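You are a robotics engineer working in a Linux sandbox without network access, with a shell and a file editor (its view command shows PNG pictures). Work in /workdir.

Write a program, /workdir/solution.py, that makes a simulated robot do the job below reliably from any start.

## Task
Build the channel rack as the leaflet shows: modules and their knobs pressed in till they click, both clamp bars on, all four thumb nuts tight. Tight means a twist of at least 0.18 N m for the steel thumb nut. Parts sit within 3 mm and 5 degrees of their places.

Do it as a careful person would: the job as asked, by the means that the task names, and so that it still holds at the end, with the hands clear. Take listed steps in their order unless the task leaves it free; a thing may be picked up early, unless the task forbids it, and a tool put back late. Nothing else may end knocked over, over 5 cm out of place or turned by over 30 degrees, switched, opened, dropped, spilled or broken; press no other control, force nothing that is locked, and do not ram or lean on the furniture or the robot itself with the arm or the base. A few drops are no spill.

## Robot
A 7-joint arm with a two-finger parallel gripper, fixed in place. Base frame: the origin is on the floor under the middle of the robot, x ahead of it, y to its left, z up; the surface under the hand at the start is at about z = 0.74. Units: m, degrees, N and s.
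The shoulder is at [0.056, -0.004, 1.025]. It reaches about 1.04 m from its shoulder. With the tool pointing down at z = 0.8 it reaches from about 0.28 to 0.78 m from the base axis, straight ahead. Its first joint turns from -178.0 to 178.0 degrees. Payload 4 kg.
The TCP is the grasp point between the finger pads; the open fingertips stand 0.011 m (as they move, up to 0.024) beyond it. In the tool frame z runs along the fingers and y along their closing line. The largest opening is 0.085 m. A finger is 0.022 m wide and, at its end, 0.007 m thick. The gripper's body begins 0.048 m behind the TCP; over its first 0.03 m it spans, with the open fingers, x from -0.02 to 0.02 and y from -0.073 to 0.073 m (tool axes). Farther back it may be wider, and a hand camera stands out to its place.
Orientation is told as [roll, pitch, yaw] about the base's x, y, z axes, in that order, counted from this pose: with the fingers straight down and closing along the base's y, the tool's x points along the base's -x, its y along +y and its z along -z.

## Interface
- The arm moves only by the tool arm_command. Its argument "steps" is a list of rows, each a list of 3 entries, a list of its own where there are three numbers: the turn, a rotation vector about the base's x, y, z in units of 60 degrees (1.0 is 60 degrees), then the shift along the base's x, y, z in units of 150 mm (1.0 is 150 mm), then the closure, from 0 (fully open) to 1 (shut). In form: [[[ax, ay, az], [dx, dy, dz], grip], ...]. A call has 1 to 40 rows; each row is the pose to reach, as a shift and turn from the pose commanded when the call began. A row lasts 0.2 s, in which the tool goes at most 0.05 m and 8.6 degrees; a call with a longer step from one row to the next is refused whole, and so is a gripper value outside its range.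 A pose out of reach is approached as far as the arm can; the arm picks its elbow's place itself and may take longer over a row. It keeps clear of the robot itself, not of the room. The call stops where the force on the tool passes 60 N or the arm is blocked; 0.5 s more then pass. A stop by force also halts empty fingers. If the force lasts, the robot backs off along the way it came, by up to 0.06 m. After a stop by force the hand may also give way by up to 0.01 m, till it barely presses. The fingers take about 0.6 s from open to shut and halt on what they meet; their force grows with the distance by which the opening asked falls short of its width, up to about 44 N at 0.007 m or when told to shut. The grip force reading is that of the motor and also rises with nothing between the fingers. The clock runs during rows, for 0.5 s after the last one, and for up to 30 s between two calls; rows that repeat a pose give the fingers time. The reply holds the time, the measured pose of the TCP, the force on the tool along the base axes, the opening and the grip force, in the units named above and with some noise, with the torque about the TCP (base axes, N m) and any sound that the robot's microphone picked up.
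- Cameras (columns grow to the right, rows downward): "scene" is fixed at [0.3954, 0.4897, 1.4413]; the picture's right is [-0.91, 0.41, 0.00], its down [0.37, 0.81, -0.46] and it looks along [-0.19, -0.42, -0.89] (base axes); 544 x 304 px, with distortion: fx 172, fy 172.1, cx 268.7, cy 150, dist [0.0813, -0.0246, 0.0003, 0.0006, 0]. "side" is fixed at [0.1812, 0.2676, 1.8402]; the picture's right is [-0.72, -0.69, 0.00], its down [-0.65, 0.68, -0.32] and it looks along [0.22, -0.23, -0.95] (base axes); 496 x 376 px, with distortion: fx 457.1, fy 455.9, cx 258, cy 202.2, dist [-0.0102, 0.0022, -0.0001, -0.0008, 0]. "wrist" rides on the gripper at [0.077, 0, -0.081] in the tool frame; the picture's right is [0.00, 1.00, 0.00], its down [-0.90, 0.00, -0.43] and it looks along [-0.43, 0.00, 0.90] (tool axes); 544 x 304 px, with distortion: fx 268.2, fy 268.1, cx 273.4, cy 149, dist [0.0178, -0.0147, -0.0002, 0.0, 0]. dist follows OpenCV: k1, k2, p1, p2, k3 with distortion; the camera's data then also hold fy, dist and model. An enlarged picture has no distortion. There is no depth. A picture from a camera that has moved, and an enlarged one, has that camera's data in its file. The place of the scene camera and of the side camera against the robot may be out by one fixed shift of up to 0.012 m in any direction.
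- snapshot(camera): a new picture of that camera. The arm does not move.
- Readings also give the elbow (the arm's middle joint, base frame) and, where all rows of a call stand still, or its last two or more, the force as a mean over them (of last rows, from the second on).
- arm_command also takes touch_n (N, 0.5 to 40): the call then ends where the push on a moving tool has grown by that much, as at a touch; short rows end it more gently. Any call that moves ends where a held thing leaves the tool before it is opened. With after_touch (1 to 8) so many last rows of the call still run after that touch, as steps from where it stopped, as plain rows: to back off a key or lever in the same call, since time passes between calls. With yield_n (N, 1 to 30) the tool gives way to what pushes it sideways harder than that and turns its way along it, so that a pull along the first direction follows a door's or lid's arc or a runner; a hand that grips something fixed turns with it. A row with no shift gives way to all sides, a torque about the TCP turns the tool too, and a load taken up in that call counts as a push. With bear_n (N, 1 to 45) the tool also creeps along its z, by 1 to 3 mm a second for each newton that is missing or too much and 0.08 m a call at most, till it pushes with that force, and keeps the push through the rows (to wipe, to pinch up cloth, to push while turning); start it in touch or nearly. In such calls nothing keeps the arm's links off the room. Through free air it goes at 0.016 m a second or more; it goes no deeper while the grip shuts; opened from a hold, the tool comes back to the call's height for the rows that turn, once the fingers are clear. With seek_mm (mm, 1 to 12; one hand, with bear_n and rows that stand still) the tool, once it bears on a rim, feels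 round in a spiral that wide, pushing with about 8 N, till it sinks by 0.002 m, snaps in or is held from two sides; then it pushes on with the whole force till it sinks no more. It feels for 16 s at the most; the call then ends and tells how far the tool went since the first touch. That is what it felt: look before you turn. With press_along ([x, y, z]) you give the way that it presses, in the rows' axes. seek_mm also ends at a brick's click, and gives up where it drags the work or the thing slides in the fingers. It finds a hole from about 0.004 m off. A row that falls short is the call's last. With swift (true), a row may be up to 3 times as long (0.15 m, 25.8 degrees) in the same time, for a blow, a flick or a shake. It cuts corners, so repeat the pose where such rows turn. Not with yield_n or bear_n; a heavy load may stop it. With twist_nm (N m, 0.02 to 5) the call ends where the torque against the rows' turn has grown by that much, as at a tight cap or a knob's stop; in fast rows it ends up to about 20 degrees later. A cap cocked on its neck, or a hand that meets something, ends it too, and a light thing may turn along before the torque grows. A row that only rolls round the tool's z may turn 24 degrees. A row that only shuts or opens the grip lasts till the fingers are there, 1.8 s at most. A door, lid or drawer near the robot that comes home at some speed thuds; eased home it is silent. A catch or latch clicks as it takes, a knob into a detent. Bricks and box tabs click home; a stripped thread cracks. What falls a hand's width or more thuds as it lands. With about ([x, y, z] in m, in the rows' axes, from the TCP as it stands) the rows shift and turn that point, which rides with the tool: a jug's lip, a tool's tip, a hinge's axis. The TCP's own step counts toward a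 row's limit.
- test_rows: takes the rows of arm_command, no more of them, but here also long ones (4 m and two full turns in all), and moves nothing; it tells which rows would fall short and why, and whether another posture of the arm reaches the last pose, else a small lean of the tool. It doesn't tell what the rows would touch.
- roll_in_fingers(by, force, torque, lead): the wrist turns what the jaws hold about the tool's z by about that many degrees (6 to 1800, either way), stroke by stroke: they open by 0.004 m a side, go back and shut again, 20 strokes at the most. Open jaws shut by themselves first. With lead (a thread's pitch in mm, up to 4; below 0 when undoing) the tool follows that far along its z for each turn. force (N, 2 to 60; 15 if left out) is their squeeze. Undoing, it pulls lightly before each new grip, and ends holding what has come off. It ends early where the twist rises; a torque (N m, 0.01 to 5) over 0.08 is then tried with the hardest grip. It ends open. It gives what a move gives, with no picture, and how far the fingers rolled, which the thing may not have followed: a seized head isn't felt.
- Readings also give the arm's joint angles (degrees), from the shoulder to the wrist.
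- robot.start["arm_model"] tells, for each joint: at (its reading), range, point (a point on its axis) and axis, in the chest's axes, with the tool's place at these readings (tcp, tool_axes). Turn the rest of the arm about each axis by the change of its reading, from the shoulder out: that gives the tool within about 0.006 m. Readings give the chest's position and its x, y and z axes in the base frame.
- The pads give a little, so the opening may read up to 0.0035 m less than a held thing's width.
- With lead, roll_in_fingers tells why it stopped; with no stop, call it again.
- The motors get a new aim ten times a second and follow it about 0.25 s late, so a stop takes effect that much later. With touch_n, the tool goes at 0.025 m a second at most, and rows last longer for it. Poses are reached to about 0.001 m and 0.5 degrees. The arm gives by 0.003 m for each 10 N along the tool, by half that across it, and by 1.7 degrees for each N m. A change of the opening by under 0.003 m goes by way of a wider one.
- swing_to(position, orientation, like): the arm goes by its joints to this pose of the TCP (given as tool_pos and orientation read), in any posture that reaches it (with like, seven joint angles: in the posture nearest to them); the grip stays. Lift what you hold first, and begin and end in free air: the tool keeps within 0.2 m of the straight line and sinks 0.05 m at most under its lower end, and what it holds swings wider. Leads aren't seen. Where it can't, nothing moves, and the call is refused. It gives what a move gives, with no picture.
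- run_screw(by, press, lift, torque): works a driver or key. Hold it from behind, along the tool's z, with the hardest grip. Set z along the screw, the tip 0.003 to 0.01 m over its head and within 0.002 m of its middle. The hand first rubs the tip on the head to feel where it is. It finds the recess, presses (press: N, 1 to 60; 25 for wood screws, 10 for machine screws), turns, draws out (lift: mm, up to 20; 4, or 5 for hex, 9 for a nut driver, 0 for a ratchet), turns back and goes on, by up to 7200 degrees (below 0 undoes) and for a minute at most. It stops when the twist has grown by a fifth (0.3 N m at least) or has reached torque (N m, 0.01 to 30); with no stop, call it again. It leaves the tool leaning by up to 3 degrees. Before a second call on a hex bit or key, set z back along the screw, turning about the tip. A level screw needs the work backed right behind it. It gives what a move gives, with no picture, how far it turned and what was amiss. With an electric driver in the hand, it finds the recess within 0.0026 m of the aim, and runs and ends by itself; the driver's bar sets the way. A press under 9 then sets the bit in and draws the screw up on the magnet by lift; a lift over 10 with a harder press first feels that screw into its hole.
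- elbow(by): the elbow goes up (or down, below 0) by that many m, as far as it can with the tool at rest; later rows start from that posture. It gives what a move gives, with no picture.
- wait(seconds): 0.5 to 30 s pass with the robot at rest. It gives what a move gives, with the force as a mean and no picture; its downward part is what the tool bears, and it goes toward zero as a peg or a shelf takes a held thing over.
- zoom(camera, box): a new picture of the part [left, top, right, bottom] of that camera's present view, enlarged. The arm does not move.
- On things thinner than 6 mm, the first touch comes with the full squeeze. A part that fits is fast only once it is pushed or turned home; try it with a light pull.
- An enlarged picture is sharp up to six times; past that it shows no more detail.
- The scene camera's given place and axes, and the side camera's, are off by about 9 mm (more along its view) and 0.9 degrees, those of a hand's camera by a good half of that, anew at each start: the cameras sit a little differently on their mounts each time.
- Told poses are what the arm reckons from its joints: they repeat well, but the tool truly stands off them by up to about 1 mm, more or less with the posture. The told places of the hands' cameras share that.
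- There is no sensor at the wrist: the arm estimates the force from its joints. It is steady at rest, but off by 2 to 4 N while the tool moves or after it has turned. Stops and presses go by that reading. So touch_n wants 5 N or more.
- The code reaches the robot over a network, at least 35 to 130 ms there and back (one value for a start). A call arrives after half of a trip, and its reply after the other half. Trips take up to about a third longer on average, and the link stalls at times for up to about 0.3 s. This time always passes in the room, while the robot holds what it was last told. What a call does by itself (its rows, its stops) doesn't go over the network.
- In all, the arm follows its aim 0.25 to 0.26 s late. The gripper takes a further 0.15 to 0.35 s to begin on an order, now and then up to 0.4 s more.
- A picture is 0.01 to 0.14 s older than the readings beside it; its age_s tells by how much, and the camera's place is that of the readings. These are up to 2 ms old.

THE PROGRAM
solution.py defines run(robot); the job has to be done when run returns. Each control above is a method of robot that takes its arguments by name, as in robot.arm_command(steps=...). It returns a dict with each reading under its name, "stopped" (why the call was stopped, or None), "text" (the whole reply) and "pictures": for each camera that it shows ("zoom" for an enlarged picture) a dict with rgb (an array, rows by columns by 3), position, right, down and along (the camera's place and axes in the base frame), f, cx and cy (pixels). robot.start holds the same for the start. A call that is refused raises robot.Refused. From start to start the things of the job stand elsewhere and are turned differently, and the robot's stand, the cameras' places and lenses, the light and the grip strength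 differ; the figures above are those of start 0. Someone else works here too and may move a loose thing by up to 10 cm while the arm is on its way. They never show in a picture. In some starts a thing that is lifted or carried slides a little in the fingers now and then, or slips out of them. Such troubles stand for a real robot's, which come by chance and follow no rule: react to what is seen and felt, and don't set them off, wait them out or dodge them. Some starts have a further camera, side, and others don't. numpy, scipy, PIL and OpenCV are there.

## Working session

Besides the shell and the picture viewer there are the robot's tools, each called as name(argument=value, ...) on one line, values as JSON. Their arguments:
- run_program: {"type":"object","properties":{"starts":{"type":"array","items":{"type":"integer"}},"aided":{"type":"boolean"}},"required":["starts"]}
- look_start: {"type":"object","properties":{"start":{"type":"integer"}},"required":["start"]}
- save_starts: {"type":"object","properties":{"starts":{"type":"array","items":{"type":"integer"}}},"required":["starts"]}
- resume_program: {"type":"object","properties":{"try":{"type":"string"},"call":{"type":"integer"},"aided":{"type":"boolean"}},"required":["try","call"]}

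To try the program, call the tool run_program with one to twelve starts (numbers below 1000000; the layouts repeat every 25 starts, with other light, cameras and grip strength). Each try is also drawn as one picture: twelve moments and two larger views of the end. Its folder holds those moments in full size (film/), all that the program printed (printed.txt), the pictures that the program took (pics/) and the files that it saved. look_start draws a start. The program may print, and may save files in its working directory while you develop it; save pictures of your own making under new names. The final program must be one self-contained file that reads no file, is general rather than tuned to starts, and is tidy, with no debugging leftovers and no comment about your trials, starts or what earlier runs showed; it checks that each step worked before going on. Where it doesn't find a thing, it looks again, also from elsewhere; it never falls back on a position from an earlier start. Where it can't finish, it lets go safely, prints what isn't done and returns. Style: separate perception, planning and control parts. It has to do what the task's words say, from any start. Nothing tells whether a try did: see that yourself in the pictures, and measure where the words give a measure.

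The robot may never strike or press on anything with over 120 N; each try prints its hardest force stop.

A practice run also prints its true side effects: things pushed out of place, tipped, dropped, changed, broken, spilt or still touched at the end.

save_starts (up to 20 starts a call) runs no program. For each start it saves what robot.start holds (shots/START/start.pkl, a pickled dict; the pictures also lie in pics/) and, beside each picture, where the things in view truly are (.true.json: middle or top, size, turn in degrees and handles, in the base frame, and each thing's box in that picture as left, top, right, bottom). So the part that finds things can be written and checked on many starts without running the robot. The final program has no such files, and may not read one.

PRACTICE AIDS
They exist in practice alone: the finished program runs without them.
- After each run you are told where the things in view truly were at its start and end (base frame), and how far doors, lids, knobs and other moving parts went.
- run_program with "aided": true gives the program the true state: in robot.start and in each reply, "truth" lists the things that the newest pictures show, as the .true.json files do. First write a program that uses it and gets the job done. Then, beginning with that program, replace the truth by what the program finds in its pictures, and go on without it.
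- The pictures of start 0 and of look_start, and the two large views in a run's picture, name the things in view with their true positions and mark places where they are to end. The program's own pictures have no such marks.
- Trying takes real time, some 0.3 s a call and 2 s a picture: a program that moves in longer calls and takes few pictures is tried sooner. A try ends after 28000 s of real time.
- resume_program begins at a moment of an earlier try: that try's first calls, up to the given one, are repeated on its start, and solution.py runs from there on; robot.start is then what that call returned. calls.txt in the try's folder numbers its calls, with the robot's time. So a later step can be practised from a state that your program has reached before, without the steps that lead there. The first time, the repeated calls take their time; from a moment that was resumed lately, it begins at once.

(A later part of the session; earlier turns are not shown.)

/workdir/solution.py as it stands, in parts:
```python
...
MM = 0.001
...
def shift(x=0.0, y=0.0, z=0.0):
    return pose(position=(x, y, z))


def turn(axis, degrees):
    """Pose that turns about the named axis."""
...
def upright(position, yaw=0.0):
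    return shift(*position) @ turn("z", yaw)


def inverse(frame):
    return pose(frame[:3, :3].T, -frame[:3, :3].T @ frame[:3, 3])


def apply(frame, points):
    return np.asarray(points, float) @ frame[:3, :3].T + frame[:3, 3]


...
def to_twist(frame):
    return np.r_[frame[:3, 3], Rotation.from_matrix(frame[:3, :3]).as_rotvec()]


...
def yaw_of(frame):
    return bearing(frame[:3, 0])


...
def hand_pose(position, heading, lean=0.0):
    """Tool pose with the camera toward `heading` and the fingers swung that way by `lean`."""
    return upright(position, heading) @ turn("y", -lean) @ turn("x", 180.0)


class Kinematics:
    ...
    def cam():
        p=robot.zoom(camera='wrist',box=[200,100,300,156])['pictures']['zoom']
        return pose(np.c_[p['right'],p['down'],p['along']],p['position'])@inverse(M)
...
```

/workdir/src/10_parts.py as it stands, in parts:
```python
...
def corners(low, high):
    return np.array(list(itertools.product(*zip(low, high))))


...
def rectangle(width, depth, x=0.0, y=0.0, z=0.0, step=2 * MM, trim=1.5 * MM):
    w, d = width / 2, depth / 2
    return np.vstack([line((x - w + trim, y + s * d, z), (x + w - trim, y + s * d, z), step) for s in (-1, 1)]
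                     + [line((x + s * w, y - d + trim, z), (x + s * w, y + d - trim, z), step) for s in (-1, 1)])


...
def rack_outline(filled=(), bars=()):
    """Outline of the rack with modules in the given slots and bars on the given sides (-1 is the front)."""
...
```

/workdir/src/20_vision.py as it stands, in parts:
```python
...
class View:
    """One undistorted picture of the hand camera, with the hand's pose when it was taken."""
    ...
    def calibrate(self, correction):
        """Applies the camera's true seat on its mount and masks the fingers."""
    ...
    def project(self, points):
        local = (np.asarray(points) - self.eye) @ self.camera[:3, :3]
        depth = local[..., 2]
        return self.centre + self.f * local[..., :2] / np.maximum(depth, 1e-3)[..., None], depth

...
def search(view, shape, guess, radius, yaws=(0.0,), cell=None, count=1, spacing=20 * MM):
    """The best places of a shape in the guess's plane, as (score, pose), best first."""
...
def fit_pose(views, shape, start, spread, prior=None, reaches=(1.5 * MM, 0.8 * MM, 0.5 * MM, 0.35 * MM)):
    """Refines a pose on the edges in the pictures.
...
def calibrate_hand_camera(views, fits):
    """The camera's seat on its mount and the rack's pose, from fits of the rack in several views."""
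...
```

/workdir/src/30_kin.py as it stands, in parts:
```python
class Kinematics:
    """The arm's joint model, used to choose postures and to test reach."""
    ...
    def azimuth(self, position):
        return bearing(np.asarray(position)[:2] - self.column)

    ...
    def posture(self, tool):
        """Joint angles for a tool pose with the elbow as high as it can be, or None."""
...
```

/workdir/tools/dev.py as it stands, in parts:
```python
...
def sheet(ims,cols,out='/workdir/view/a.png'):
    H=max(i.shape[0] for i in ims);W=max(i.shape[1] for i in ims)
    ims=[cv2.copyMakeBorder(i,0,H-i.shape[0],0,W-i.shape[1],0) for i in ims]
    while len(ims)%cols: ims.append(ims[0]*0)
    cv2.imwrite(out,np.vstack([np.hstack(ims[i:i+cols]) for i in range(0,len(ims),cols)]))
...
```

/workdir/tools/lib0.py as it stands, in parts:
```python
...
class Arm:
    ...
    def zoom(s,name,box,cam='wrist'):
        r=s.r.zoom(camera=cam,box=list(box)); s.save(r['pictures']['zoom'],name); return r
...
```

View /workdir/view/a.png

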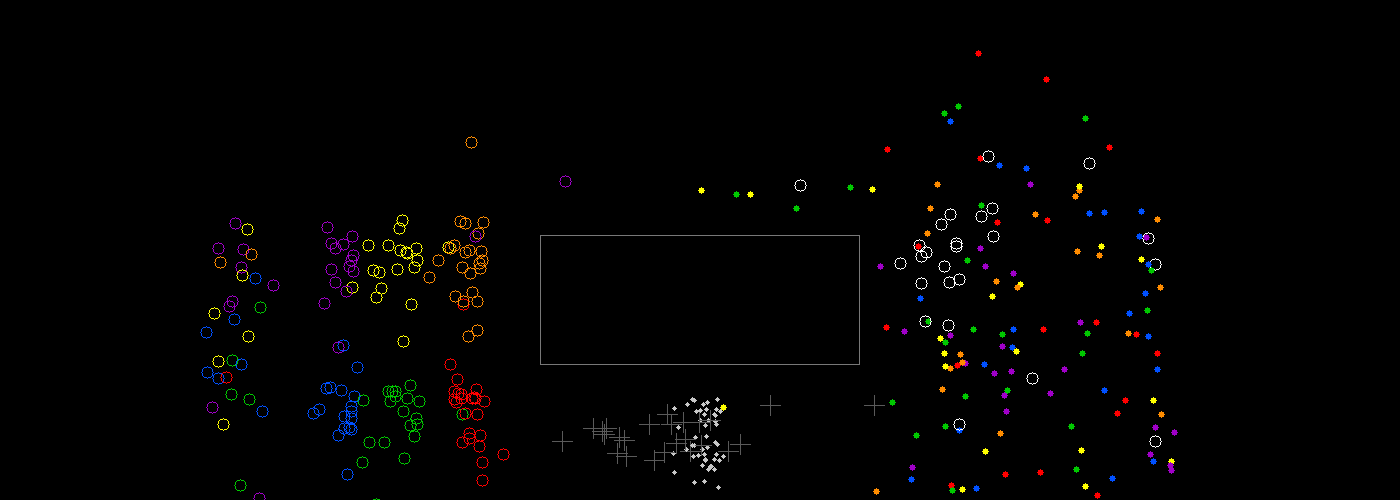

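```bash
cd /workdir && cat > src/50_arm.py <<'E'
# ======================================================================================
# Control
# ======================================================================================


class Trouble(Exception):
    """A step did not come out as planned; the caller looks again and retries."""


class Arm:
    """Moves the tool to poses in the frame that the hand camera measures in."""

    STRAIGHT_DOWN = np.diag([-1.0, 1.0, -1.0])
    ROW_SECONDS, MOST_ROWS = 0.2, 40

    def __init__(self, robot):
        self.robot = robot
        self.kinematics = Kinematics(robot.start)
        self.closure = 0.0
        self.bias = np.zeros(3)
        self.read(robot.start)
        self.aim = self.told.copy()

    def read(self, reply):
        rotation = Rotation.from_euler("xyz", reply["orientation"], degrees=True).as_matrix()
        self.told = pose(rotation @ self.STRAIGHT_DOWN, reply["tool_pos"])
        self.force = np.array(reply.get("mean force", reply["wrist_force"]), float)
        self.moment = np.array(reply["moment"], float)
        self.opening = float(reply["gripper_width"])
        self.joints = np.array(reply["joint angles"], float)
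        self.stopped = reply["stopped"]
        self.text = reply["text"]

    @property
    def pose(self):
        return shift(*-self.bias) @ self.told

    def command(self, poses, closure=None, **options):
        """Runs one row for each of the told poses and keeps track of the commanded pose."""
        self.closure = self.closure if closure is None else closure
        rows = [[(Rotation.from_matrix(p[:3, :3] @ self.aim[:3, :3].T).as_rotvec(degrees=True) / 60).tolist(),
                 ((p[:3, 3] - self.aim[:3, 3]) / 0.15).tolist(), float(self.closure)] for p in poses]
        self.read(self.robot.arm_command(steps=rows, **options))
        self.aim = poses[-1].copy()
        if self.stopped or "short" in self.text or "bear_n" in options:
            self.aim = self.told.copy()

    def move(self, target, speed=0.15, spin=30.0, hold=0, closure=None, **options):
        """Goes straight to the target. Returns whether the move ran to its end."""
        goal, start = shift(*self.bias) @ target, self.aim.copy()
        way = goal[:3, 3] - start[:3, 3]
        rotation = Rotation.from_matrix(goal[:3, :3] @ start[:3, :3].T).as_rotvec()
        seconds = max(np.linalg.norm(way) / speed, np.degrees(np.linalg.norm(rotation)) / spin)
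        count = max(1, int(np.ceil(seconds / self.ROW_SECONDS)))
        poses = [pose(Rotation.from_rotvec(rotation * k / count).as_matrix() @ start[:3, :3],
                      start[:3, 3] + way * k / count) for k in range(1, count + 1)] + [goal] * hold
        for first in range(0, len(poses), self.MOST_ROWS):
            self.command(poses[first:first + self.MOST_ROWS], closure, **options)
            if self.stopped or "short" in self.text:
                return False
        return True

    def swing(self, target, joints):
        """Goes by the joints to the target, in the given posture."""
        goal = shift(*self.bias) @ target
        angles = Rotation.from_matrix(goal[:3, :3] @ self.STRAIGHT_DOWN).as_euler("xyz", degrees=True)
        self.read(self.robot.swing_to(position=goal[:3, 3].tolist(), orientation=angles.tolist(), like=joints.tolist()))
        arrived = not self.stopped and np.linalg.norm(self.told[:3, 3] - goal[:3, 3]) < 3 * MM
        self.aim = goal if arrived else self.told.copy()
        return arrived

    def rest(self, seconds=0.5):
        self.read(self.robot.wait(seconds=seconds))


class HandCamera:
    """Takes enlarged, undistorted pictures with the camera on the hand."""

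    WHOLE, ABOVE_FINGERS = (0, 0, 544, 304), (108, 0, 438, 186)

    def __init__(self, arm):
        self.arm = arm
        self.correction = None
        lens = arm.robot.start["pictures"]["wrist"]
        self.f, self.centre = lens["f"], np.array([lens["cx"], lens["cy"]])
        self.size = np.array(lens["rgb"].shape[1::-1])

    def take(self, box):
        picture = self.arm.robot.zoom(camera="wrist", box=[int(round(edge)) for edge in box])["pictures"]["zoom"]
        view = View(picture, self.arm.opening, self.correction)
        self.arm.bias = self.arm.told[:3, 3] - view.tool[:3, 3]
        return view

    def frame(self, points):
        """The closest picture that holds the given points."""
        camera = self.arm.pose @ CAMERA_MOUNT @ (np.eye(4) if self.correction is None else self.correction)
        local = apply(inverse(camera), points)
        pixels = np.clip(self.centre + self.f * local[:, :2] / np.maximum(local[:, 2:], 0.02), 0, self.size)
        half = self.size / 2 * np.clip((np.ptp(pixels, axis=0) / self.size).max(), 1 / 6, 1.0)
        middle = np.clip((pixels.min(axis=0) + pixels.max(axis=0)) / 2, half, self.size - half)
        return self.take(np.r_[middle - half, middle + half])


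E
cat >> src/30_kin.py <<'E'
def viewing_pose(target, distance, heading, slant):
    """Tool pose from which the camera sees the target above the fingers, looking outward by `slant`."""
    tool = hand_pose((0.0, 0.0, 0.0), heading, slant + 15.0)
    ray = np.array([-np.sin(np.radians(15.0)), 0.0, np.cos(np.radians(15.0))])
    return shift(*(np.asarray(target) - apply(tool, CAMERA_MOUNT[:3, 3] + distance * ray))) @ tool


E
cat > exp1.py <<'E'
import time,pickle
np.set_printoptions(precision=2,suppress=True,linewidth=200)
def pv(T): return np.r_[T[:3,3]*1e3,Rotation.from_matrix(T[:3,:3]).as_euler('xyz',degrees=True)]
def run(robot):
    t0=time.time()
    arm=Arm(robot); cam=HandCamera(arm); K=arm.kinematics; data={}
    def go(target,dist,headings,slants):
        for s in slants:
            for h in headings:
                T=viewing_pose(target,dist,h,s); q=K.posture(T)
                if q is not None:
                    arm.swing(T,q); arm.rest(); return True
        print('no view',target); return False
    def keep(tag,v):
        d=dict(v.__dict__); d['rgb']=v.rgb.astype(np.uint8); d.pop('clear'); data.setdefault(tag,[]).append(d); return v
    best=[]
    for az in (-20,-55,15):
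        P=np.r_[K.column+0.52*np.array([np.cos(np.radians(az)),np.sin(np.radians(az))]),0.80]
        go(P,.5,[az],[0,10]); v=keep('find',cam.take(cam.WHOLE))
        c=search(v,rack_outline(),upright(np.r_[P[:2],.804],az-90),(.35,.2),np.arange(-90,90,2.),cell=.0025,count=2,spacing=.1)
        print('find',az,[(round(s,2),pv(T)) for s,T in c]); best.append(c[0])
        if c[0][0]>.4: break
    R=max(best,key=lambda b:b[0])[1]; back=yaw_of(R)+90
    views=[];fits=[]
    for x,dist,h,sl in ((0,.42,0,0),(-.11,.22,0,-5),(.11,.22,0,-5),(.03,.27,90,-20),(0,.30,150,10),(0,.26,-40,20),(.0,.28,-90,-15),(0,.30,-140,-25)):
        if not go(apply(R,(x,0,0)),dist,[back+h,back+h*.8],[sl,sl/2,0,10,-10]): continue
        v=keep('cal',cam.frame(apply(R,corners((-.2,-.1,0),(.2,.1,0)))))
        sc,T=search(v,rack_outline(),R,.025,np.arange(-3,3.1,1))[0]
        f=fit_pose([v],rack_outline(),T,(20,20,10,1.5,1.5,3),reaches=(.003,.002,.0015,.0008,.0005,.00035))
        print('cal',round(sc,2),pv(f.pose),round(f.support,2),round(f.seen,2),arm.bias*1e3); views.append(v); fits.append(f)
        if len(views)==1: R=upright(f.pose[:3,3],yaw_of(f.pose))
    C,R,rms=calibrate_hand_camera(views,fits); print('C',to_twist(C)*1e3,pv(R),rms); cam.correction=C
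    data['C']=C; data['R']=R
    go(apply(R,(0,.2,0)),.5,[back],[15,25,35]); keep('leaf',cam.take(cam.WHOLE))
    for x,y in ((0,.16),(-.28,.16),(-.5,.12),(-.5,-.14),(-.28,-.05),(-.28,-.2),(0,-.17),(.28,-.2),(.48,-.2),(.48,0),(.28,0),(.28,.19),(.48,.19)):
        P=apply(R,(x,y,-.05))
        if go(P,.42,[back,(back+K.azimuth(P))/2,K.azimuth(P)],[0,10,-10,20,30,40]): keep('survey',cam.take(cam.ABOVE_FINGERS))
    pickle.dump(data,open('data.pkl','wb')); print('real',time.time()-t0)
E
cat src/*.py exp1.py > solution.py
```

```text
(no output)
```

run_program(starts=[0,1,11])

```text
start 0: the program ran to its end; ended at 122 s after 69 calls; force stops 0; side effects: none; picture: runs/010_start0/film.png
truly, at the start (base frame, m): rack case middle [0.483, -0.044, 0.785], turned -91.0 degrees; clamp bar middle [0.319, -0.05, 0.761], turned -90.0 degrees; clamp bar middle [0.369, -0.05, 0.761], turned -90.0 degrees; white power module middle [0.501, -0.333, 0.781], turned -14.0 degrees; red preamp module middle [0.378, 0.207, 0.781], turned -90.0 degrees; yellow gate module middle [0.54, 0.28, 0.781], turned -90.0 degrees; blue equaliser module middle [0.516, 0.449, 0.777], turned 88.0 degrees; orange compressor module middle [0.662, 0.207, 0.78], turned 96.0 degrees; purple delay module middle [0.617, 0.103, 0.777], turned 179.0 degrees; green output module middle [0.378, 0.332, 0.781], turned 127.0 degrees; red knob middle [0.45, -0.484, 0.753], turned -99.0 degrees; yellow knob middle [0.267, -0.332, 0.749], turned 17.0 degrees; blue knob middle [0.397, -0.551, 0.749], turned 27.0 degrees; orange knob middle [0.488, -0.556, 0.749], turned 32.0 degrees; purple knob middle [0.303, -0.541, 0.749], turned -107.0 degrees; green knob middle [0.686, -0.319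, 0.749], turned -1.0 degrees
truly, at the end (base frame, m): rack case middle [0.483, -0.044, 0.785], turned -91.0 degrees; clamp bar middle [0.319, -0.05, 0.761], turned -90.0 degrees; clamp bar middle [0.369, -0.05, 0.761], turned -90.0 degrees; white power module middle [0.501, -0.333, 0.781], turned -14.0 degrees; red preamp module middle [0.378, 0.207, 0.781], turned -90.0 degrees; yellow gate module middle [0.54, 0.28, 0.781], turned -90.0 degrees; blue equaliser module middle [0.516, 0.449, 0.777], turned 88.0 degrees; orange compressor module middle [0.662, 0.207, 0.78], turned 96.0 degrees; purple delay module middle [0.617, 0.103, 0.777], turned 179.0 degrees; green output module middle [0.378, 0.332, 0.781], turned 127.0 degrees; red knob middle [0.45, -0.484, 0.753], turned -99.0 degrees; yellow knob middle [0.267, -0.332, 0.749], turned 17.0 degrees; blue knob middle [0.397, -0.551, 0.749], turned 27.0 degrees; orange knob middle [0.488, -0.556, 0.749], turned 32.0 degrees; purple knob middle [0.303, -0.541, 0.749], turned -107.0 degrees; green knob middle [0.686, -0.319, 0.749], turned -1.0 degrees
find -20 [(0.43, array([490.68, -44.96, 804.  ,   0.  ,   0.  , -92.  ])), (0.27, array([ 487.23, -171.4 ,  804.  ,    0.  ,    0.  ,  -92.  ]))]
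cal 0.63 [488.77 -42.16 802.78   0.46   0.46 -91.56] 0.9 1.0 [ 0.71 -0.65  0.07]
cal 0.55 [487.36 -45.25 801.53   0.16   0.71 -91.67] 0.93 0.77 [ 0.54 -0.77 -0.36]
cal 0.55 [488.96 -44.95 803.82   0.12   0.63 -91.62] 0.89 0.74 [ 0.81 -0.74 -0.04]
cal 0.49 [483.14 -37.78 801.1   -0.47   0.2  -91.83] 0.91 0.62 [ 0.54 -0.73 -0.15]
cal 0.63 [477.56 -40.08 803.88  -1.04  -0.5  -91.41] 0.93 0.82 [ 0.21 -0.56  0.15]
cal 0.6 [486.21 -48.88 804.51   0.45   0.3  -91.43] 0.95 0.78 [ 0.82 -0.91  0.04]
cal 0.51 [481.71 -49.43 800.98   0.57  -0.13 -91.71] 0.89 0.72 [ 0.46 -0.84  0.02]
cal 0.54 [477.62 -46.7  800.2    0.66  -0.43 -91.79] 0.91 0.82 [ 0.5  -0.8  -0.49]
C [-3.74  5.4   0.63 -2.73 12.35 -2.6 ] [482.27 -43.67 803.32   0.     0.   -91.3 ] 0.5704660266661399
real 113.99698543548584

start 1: the program ran to its end; ended at 104 s after 69 calls; force stops 0; side effects: none; picture: runs/010_start1/film.png
truly, at the start (base frame, m): rack case middle [0.459, -0.395, 0.785], turned -138.0 degrees; clamp bar middle [0.334, -0.26, 0.761], turned -136.0 degrees; clamp bar middle [0.369, -0.296, 0.761], turned -136.0 degrees; white power module middle [0.289, -0.673, 0.781], turned -37.0 degrees; red preamp module middle [0.518, -0.099, 0.781], turned 48.0 degrees; yellow gate module middle [0.755, -0.147, 0.781], turned 61.0 degrees; blue equaliser module middle [0.657, -0.024, 0.781], turned -135.0 degrees; orange compressor module middle [0.62, -0.204, 0.781], turned 27.0 degrees; purple delay module middle [0.844, -0.046, 0.777], turned -121.0 degrees; green output module middle [0.605, -0.076, 0.781], turned -135.0 degrees; red knob middle [0.412, -0.806, 0.749], turned -141.0 degrees; yellow knob middle [0.399, -0.614, 0.749], turned 22.0 degrees; blue knob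 middle [0.165, -0.588, 0.753], turned 133.0 degrees; orange knob middle [0.199, -0.316, 0.749], turned -34.0 degrees; purple knob middle [0.159, -0.415, 0.753], turned 94.0 degrees; green knob middle [0.179, -0.444, 0.753], turned 110.0 degrees
truly, at the end (base frame, m): rack case middle [0.459, -0.395, 0.785], turned -138.0 degrees; clamp bar middle [0.334, -0.26, 0.761], turned -136.0 degrees; clamp bar middle [0.369, -0.296, 0.761], turned -136.0 degrees; white power module middle [0.289, -0.673, 0.781], turned -37.0 degrees; red preamp module middle [0.518, -0.099, 0.781], turned 48.0 degrees; yellow gate module middle [0.755, -0.147, 0.781], turned 61.0 degrees; blue equaliser module middle [0.657, -0.024, 0.781], turned -135.0 degrees; orange compressor module middle [0.62, -0.204, 0.781], turned 27.0 degrees; purple delay module middle [0.844, -0.046, 0.777], turned -121.0 degrees; green output module middle [0.605, -0.076, 0.781], turned -135.0 degrees; red knob middle [0.412, -0.806, 0.749], turned -141.0 degrees; yellow knob middle [0.399, -0.614, 0.749], turned 22.0 degrees; blue knob middle [0.165, -0.588, 0.753], turned 133.0 degrees; orange knob middle [0.199, -0.316, 0.749], turned -34.0 degrees; purple knob middle [0.159, -0.415, 0.753], turned 94.0 degrees; green knob middle [0.179, -0.444, 0.753], turned 110.0 degrees
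find -20 [(0.51, array([ 460.9 , -404.03,  804.  ,    0.  ,    0.  , -138.  ])), (0.35, array([ 553.41, -317.98,  804.  ,    0.  ,    0.  , -136.  ]))]
cal 0.54 [ 457.69 -399.74  814.84   -0.04   -0.62 -137.25] 0.85 1.0 [-0.42 -0.36  0.07]
cal 0.54 [ 460.21 -398.9   816.08    0.1    -0.67 -137.2 ] 0.96 0.69 [-0.48 -0.24 -0.42]
cal 0.57 [ 459.48 -398.1   813.33    0.06   -0.72 -137.18] 0.97 0.73 [-0.74 -0.36 -0.17]
cal 0.53 [ 465.75 -392.46  813.61    0.44    0.3  -137.06] 0.98 0.62 [-0.79 -0.56  0.05]
cal 0.57 [ 462.79 -394.49  814.43    0.02    0.39 -137.34] 0.99 0.71 [-0.54 -0.17  0.12]
cal 0.67 [ 456.94 -393.23  814.54   -0.48   -0.69 -137.52] 0.96 0.77 [-0.36 -0.35 -0.13]
cal 0.61 [ 453.54 -396.02  814.18   -0.52   -0.37 -137.09] 0.92 0.73 [-0.67 -0.78 -0.21]
cal 0.66 [ 452.64 -390.39  812.54    0.07    0.3  -136.93] 0.93 0.82 [-0.57 -0.2  -0.08]
C [  0.46  -0.61  11.67  -2.81 -12.72   2.39] [ 459.37 -394.73  803.18    0.      0.   -137.51] 0.5093116295261432
real 93.85383558273315

start 11: the program ran to its end; ended at 113 s after 69 calls; force stops 0; side effects: none; picture: runs/010_start11/film.png
truly, at the start (base frame, m): rack case middle [0.514, -0.104, 0.785], turned -96.0 degrees; clamp bar middle [0.334, -0.107, 0.761], turned -91.0 degrees; clamp bar middle [0.384, -0.108, 0.761], turned -91.0 degrees; white power module middle [0.54, -0.36, 0.781], turned -90.0 degrees; red preamp module middle [0.378, 0.157, 0.781], turned -90.0 degrees; yellow gate module middle [0.584, 0.253, 0.781], turned -119.0 degrees; blue equaliser module middle [0.547, 0.413, 0.777], turned 83.0 degrees; orange compressor module middle [0.54, 0.157, 0.781], turned -90.0 degrees; purple delay module middle [0.346, 0.406, 0.777], turned 60.0 degrees; green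 output module middle [0.395, 0.278, 0.781], turned -64.0 degrees; red knob middle [0.658, -0.329, 0.749], turned -48.0 degrees; yellow knob middle [0.444, -0.365, 0.753], turned -11.0 degrees; blue knob middle [0.273, -0.182, 0.749], turned 140.0 degrees; orange knob middle [0.332, -0.421, 0.753], turned -118.0 degrees; purple knob middle [0.32, -0.592, 0.749], turned 126.0 degrees; green knob middle [0.432, -0.528, 0.753], turned -87.0 degrees
truly, at the end (base frame, m): rack case middle [0.514, -0.104, 0.785], turned -96.0 degrees; clamp bar middle [0.334, -0.107, 0.761], turned -91.0 degrees; clamp bar middle [0.384, -0.108, 0.761], turned -91.0 degrees; white power module middle [0.54, -0.36, 0.781], turned -90.0 degrees; red preamp module middle [0.378, 0.157, 0.781], turned -90.0 degrees; yellow gate module middle [0.584, 0.253, 0.781], turned -119.0 degrees; blue equaliser module middle [0.547, 0.413, 0.777], turned 83.0 degrees; orange compressor module middle [0.54, 0.157, 0.781], turned -90.0 degrees; purple delay module middle [0.346, 0.406, 0.777], turned 60.0 degrees; green output module middle [0.395, 0.278, 0.781], turned -64.0 degrees; red knob middle [0.658, -0.329, 0.749], turned -48.0 degrees; yellow knob middle [0.444, -0.365, 0.753], turned -11.0 degrees; blue knob middle [0.273, -0.182, 0.749], turned 140.0 degrees; orange knob middle [0.332, -0.421, 0.753], turned -118.0 degrees; purple knob middle [0.32, -0.592, 0.749], turned 126.0 degrees; green knob middle [0.432, -0.528, 0.753], turned -87.0 degrees
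find -20 [(0.62, array([ 510.31, -107.97,  804.  ,    0.  ,    0.  ,  -96.  ])), (0.41, array([524.02,  17.4 , 804.  ,   0.  ,   0.  , -96.  ]))]
cal 0.67 [ 510.8  -107.22  809.65   -0.16   -0.23  -95.74] 0.87 1.0 [0.02 0.63 0.02]
cal 0.63 [ 511.39 -106.17  810.16    0.     -0.28  -95.75] 0.95 0.69 [ 0.19  0.57 -0.11]
cal 0.66 [ 511.18 -106.51  809.22   -0.02   -0.37  -95.71] 0.95 0.77 [ 0.24  0.97 -0.27]
cal 0.54 [ 514.91 -105.29  810.2     0.2     0.29  -95.7 ] 0.97 0.63 [0.39 0.99 0.15]
cal 0.61 [ 516.77 -107.41  808.41   -0.06    0.19  -95.84] 0.93 0.75 [ 0.16  0.72 -0.02]
cal 0.61 [ 509.27 -103.27  807.84   -0.12   -0.31  -95.92] 0.98 0.77 [0.07 0.74 0.07]
cal 0.63 [ 511.77 -104.29  810.04   -0.33   -0.24  -95.69] 0.95 0.74 [0.28 0.63 0.02]
cal 0.68 [ 512.73 -103.72  809.4    -0.6     0.2   -95.56] 0.92 0.85 [ 0.02  0.69 -0.04]
C [-0.26 -3.99  5.25 -1.74 -5.2  -0.75] [ 513.48 -105.11  803.41    0.      0.    -95.78] 0.4768449311053247
real 112.551931142807
```

```bash
cd /workdir && cat >> tools/dev.py <<'E'
sys.path.insert(0,'/workdir/tools'); from truth import truth
def mkview(d,C='keep'):
    v=View.__new__(View); v.__dict__.update(d); v.rgb=d['rgb'].astype(np.float32)
    v.calibrate(inverse(v.told)@v.camera if isinstance(C,str) else C); return v
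def load(run):
    D=pickle.load(open(f'/workdir/runs/{run}/data.pkl','rb'))
    for k in D:
        if isinstance(D[k],list): D[k]=[mkview(d,D['C']) for d in D[k]]
    return D
E
cat > /tmp/a.py <<'E'
exec(open('/workdir/tools/dev.py').read())
D=load('010_start11')
sheet([v.rgb[:,:,::-1].astype(np.uint8) for v in D['leaf']+D['survey'][:3]+D['survey'][5:]],3)
E
python3 /tmp/a.py
```

```text
(no output)
```

View /workdir/view/a.png

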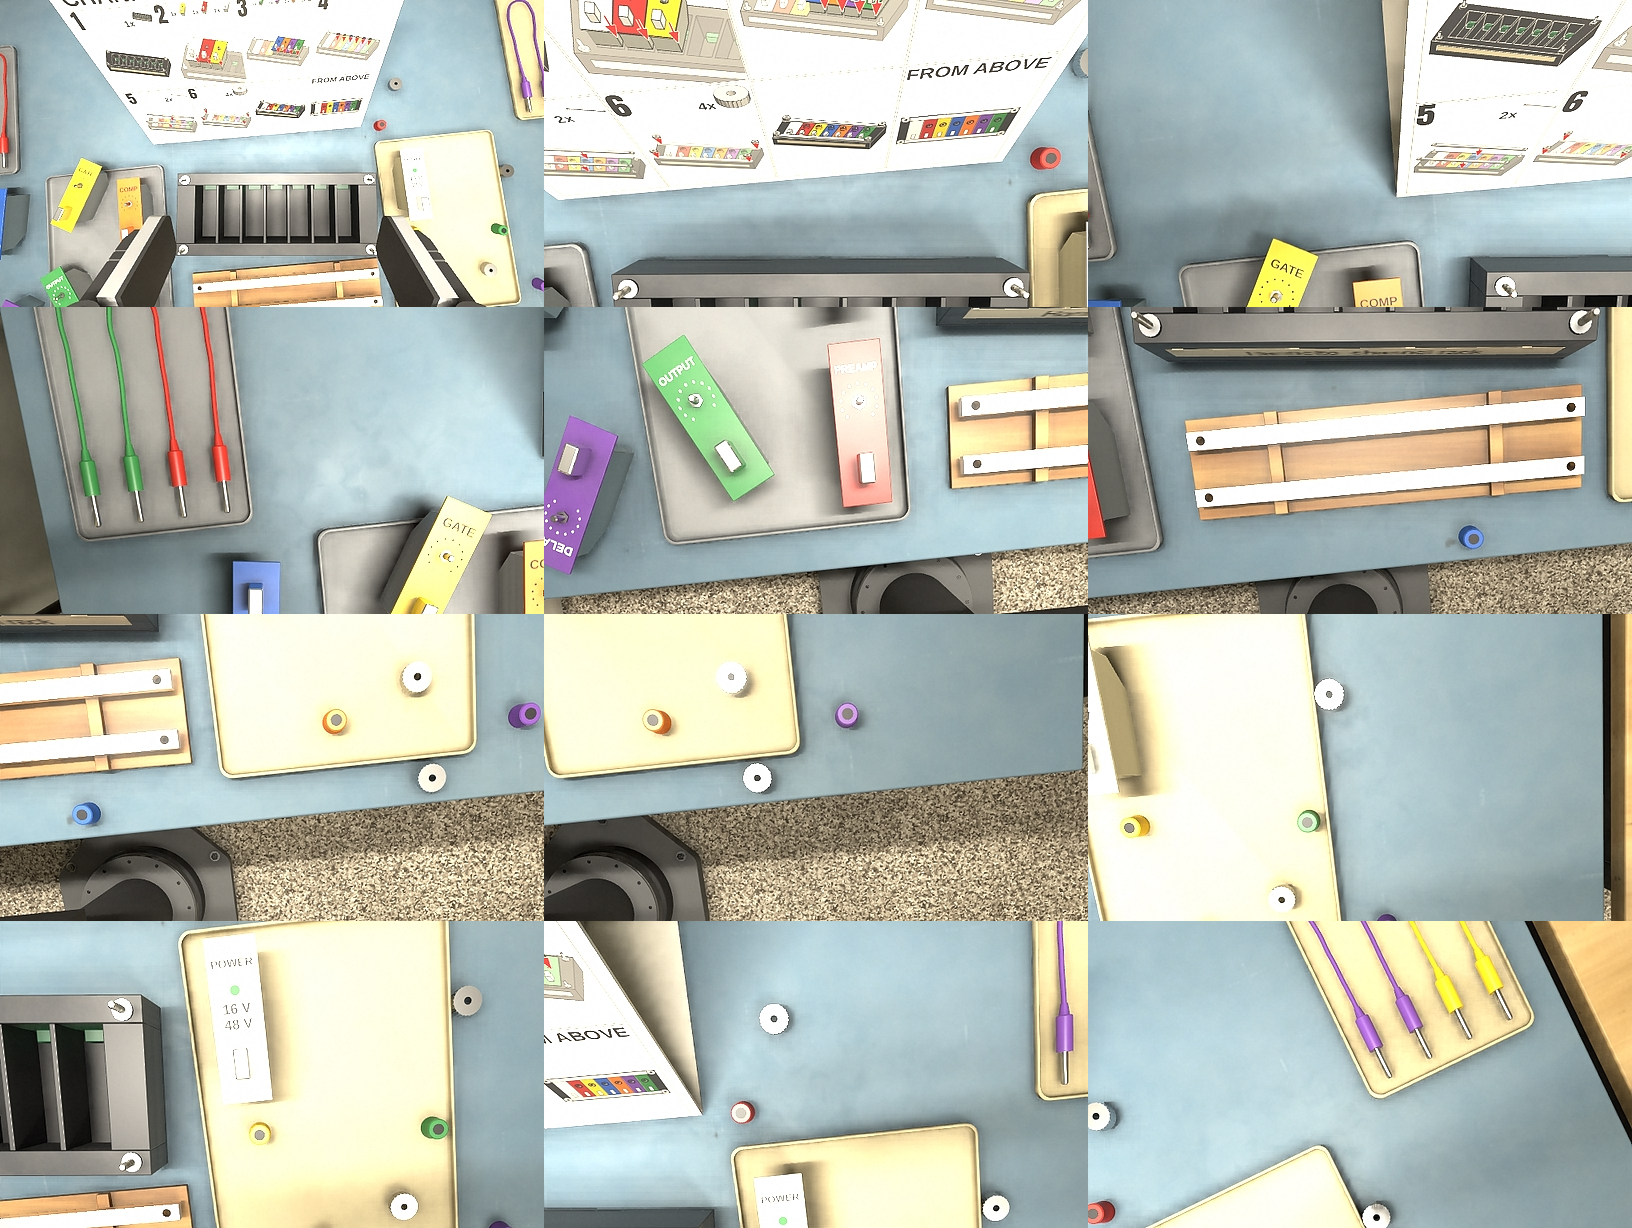

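```bash
cd /workdir && cat > /tmp/a.py <<'E'
exec(open('/workdir/tools/dev.py').read())
D=load('010_start0'); C=D['C']
v=View(pickle.load(open('/workdir/runs/007_start0/L_c.pkl','rb')),.0853,C)
w=View(pickle.load(open('/workdir/runs/007_start0/L_a.pkl','rb')),.0853,C)
obs=np.array([(1342,955),(1188,1116),(1335,1207),(1395,1103)])-[1088,921]
def model(x):
    T=D['R']@upright((x[0],x[1],-.0635),x[2])@turn('x',x[3]); return T,apply(T,[(x[4]/2,0,0),(x[4]/2,x[5],0),(-x[4]/2,x[5],0),(-x[4]/2,0,0)])
r=least_squares(lambda x:np.r_[(v.project(model(x)[1])[0]-obs).ravel(),w.project(model(x)[1][0])[0]-[814-544,980-921]],[0,.19,0,60,.43,.3],loss='soft_l1'); print(r.x*[1e3,1e3,1,1,1e3,1e3],r.fun)
T0=model(r.x)[0]
views=[v,w]+D['leaf']+D['survey']
best=[]
for W in np.arange(.41,.45,.002):
  for H in np.arange(.28,.33,.002):
    sh=lambda e:rectangle(W,H,y=H/2,step=.008)
    if abs(W-r.x[4])<.012 and abs(H-r.x[5])<.012:
        f=fit_pose(views[:4],sh,T0,(20,20,20,3,1,3),reaches=(.008,.004,.002,.001)); best.append((f.support,W,H,pv(inverse(D['R'])@f.pose)))
for b in sorted(best,key=lambda b:-b[0])[:4]: print(b)
E
python3 /tmp/a.py
python3 - <<'E'
s=open('/workdir/exp1.py').read()
i=s.index("    for x,y in ((0,.16)"); j=s.index("    pickle.dump(data")
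s=s[:i]+'''    for x,y in ((0,.15),(-.38,.15),(-.38,-.02),(-.38,-.19),(0,-.17),(.38,-.19),(.38,-.02),(.38,.17)):
        P=apply(R,(x,y,-.05))
        if go(P,.45,[back,(back+K.azimuth(P))/2,K.azimuth(P)],[0,10,-10,20,30,40]):
            for b in ((0,0,330,186),(214,0,544,186)): keep('survey',cam.take(b))
'''+s[j:]
s=s.replace("print('cal'","log('cal'").replace("print('find'","log('find'").replace("def run(robot):","def log(*a): print(*a,file=open('log.txt','a'))\ndef run(robot):").replace("if c[0][0]>.4","if c[0][0]>.38")
s=s.replace("go(apply(R,(0,.2,0)),.5,[back],[15,25,35])","go(apply(R,(0,.25,0.05)),.5,[back],[30,40,20])")
open('/workdir/exp1.py','w').write(s)
E
cat src/*.py exp1.py > solution.py
```

```text
[-15.37 194.33  -2.07  60.94 433.58 300.1 ] [ 0.27 -1.05  0.09 -0.56 -0.27  1.92  0.39 -0.42 -2.88  1.04]
(0.9735099337748344, np.float64(0.424), np.float64(0.30400000000000005), array([ -6.94, 187.77, -60.77,  60.09,  -0.29,  -1.9 ]))
(0.9625550660792952, np.float64(0.424), np.float64(0.30600000000000005), array([ -6.94, 187.81, -62.51,  60.41,  -0.26,  -1.91]))
(0.9514348785871964, np.float64(0.424), np.float64(0.30200000000000005), array([ -7.1 , 187.72, -58.91,  59.77,  -0.25,  -1.89]))
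(0.9361233480176211, np.float64(0.426), np.float64(0.30600000000000005), array([ -7.64, 187.9 , -62.95,  60.37,  -0.38,  -1.95]))
```

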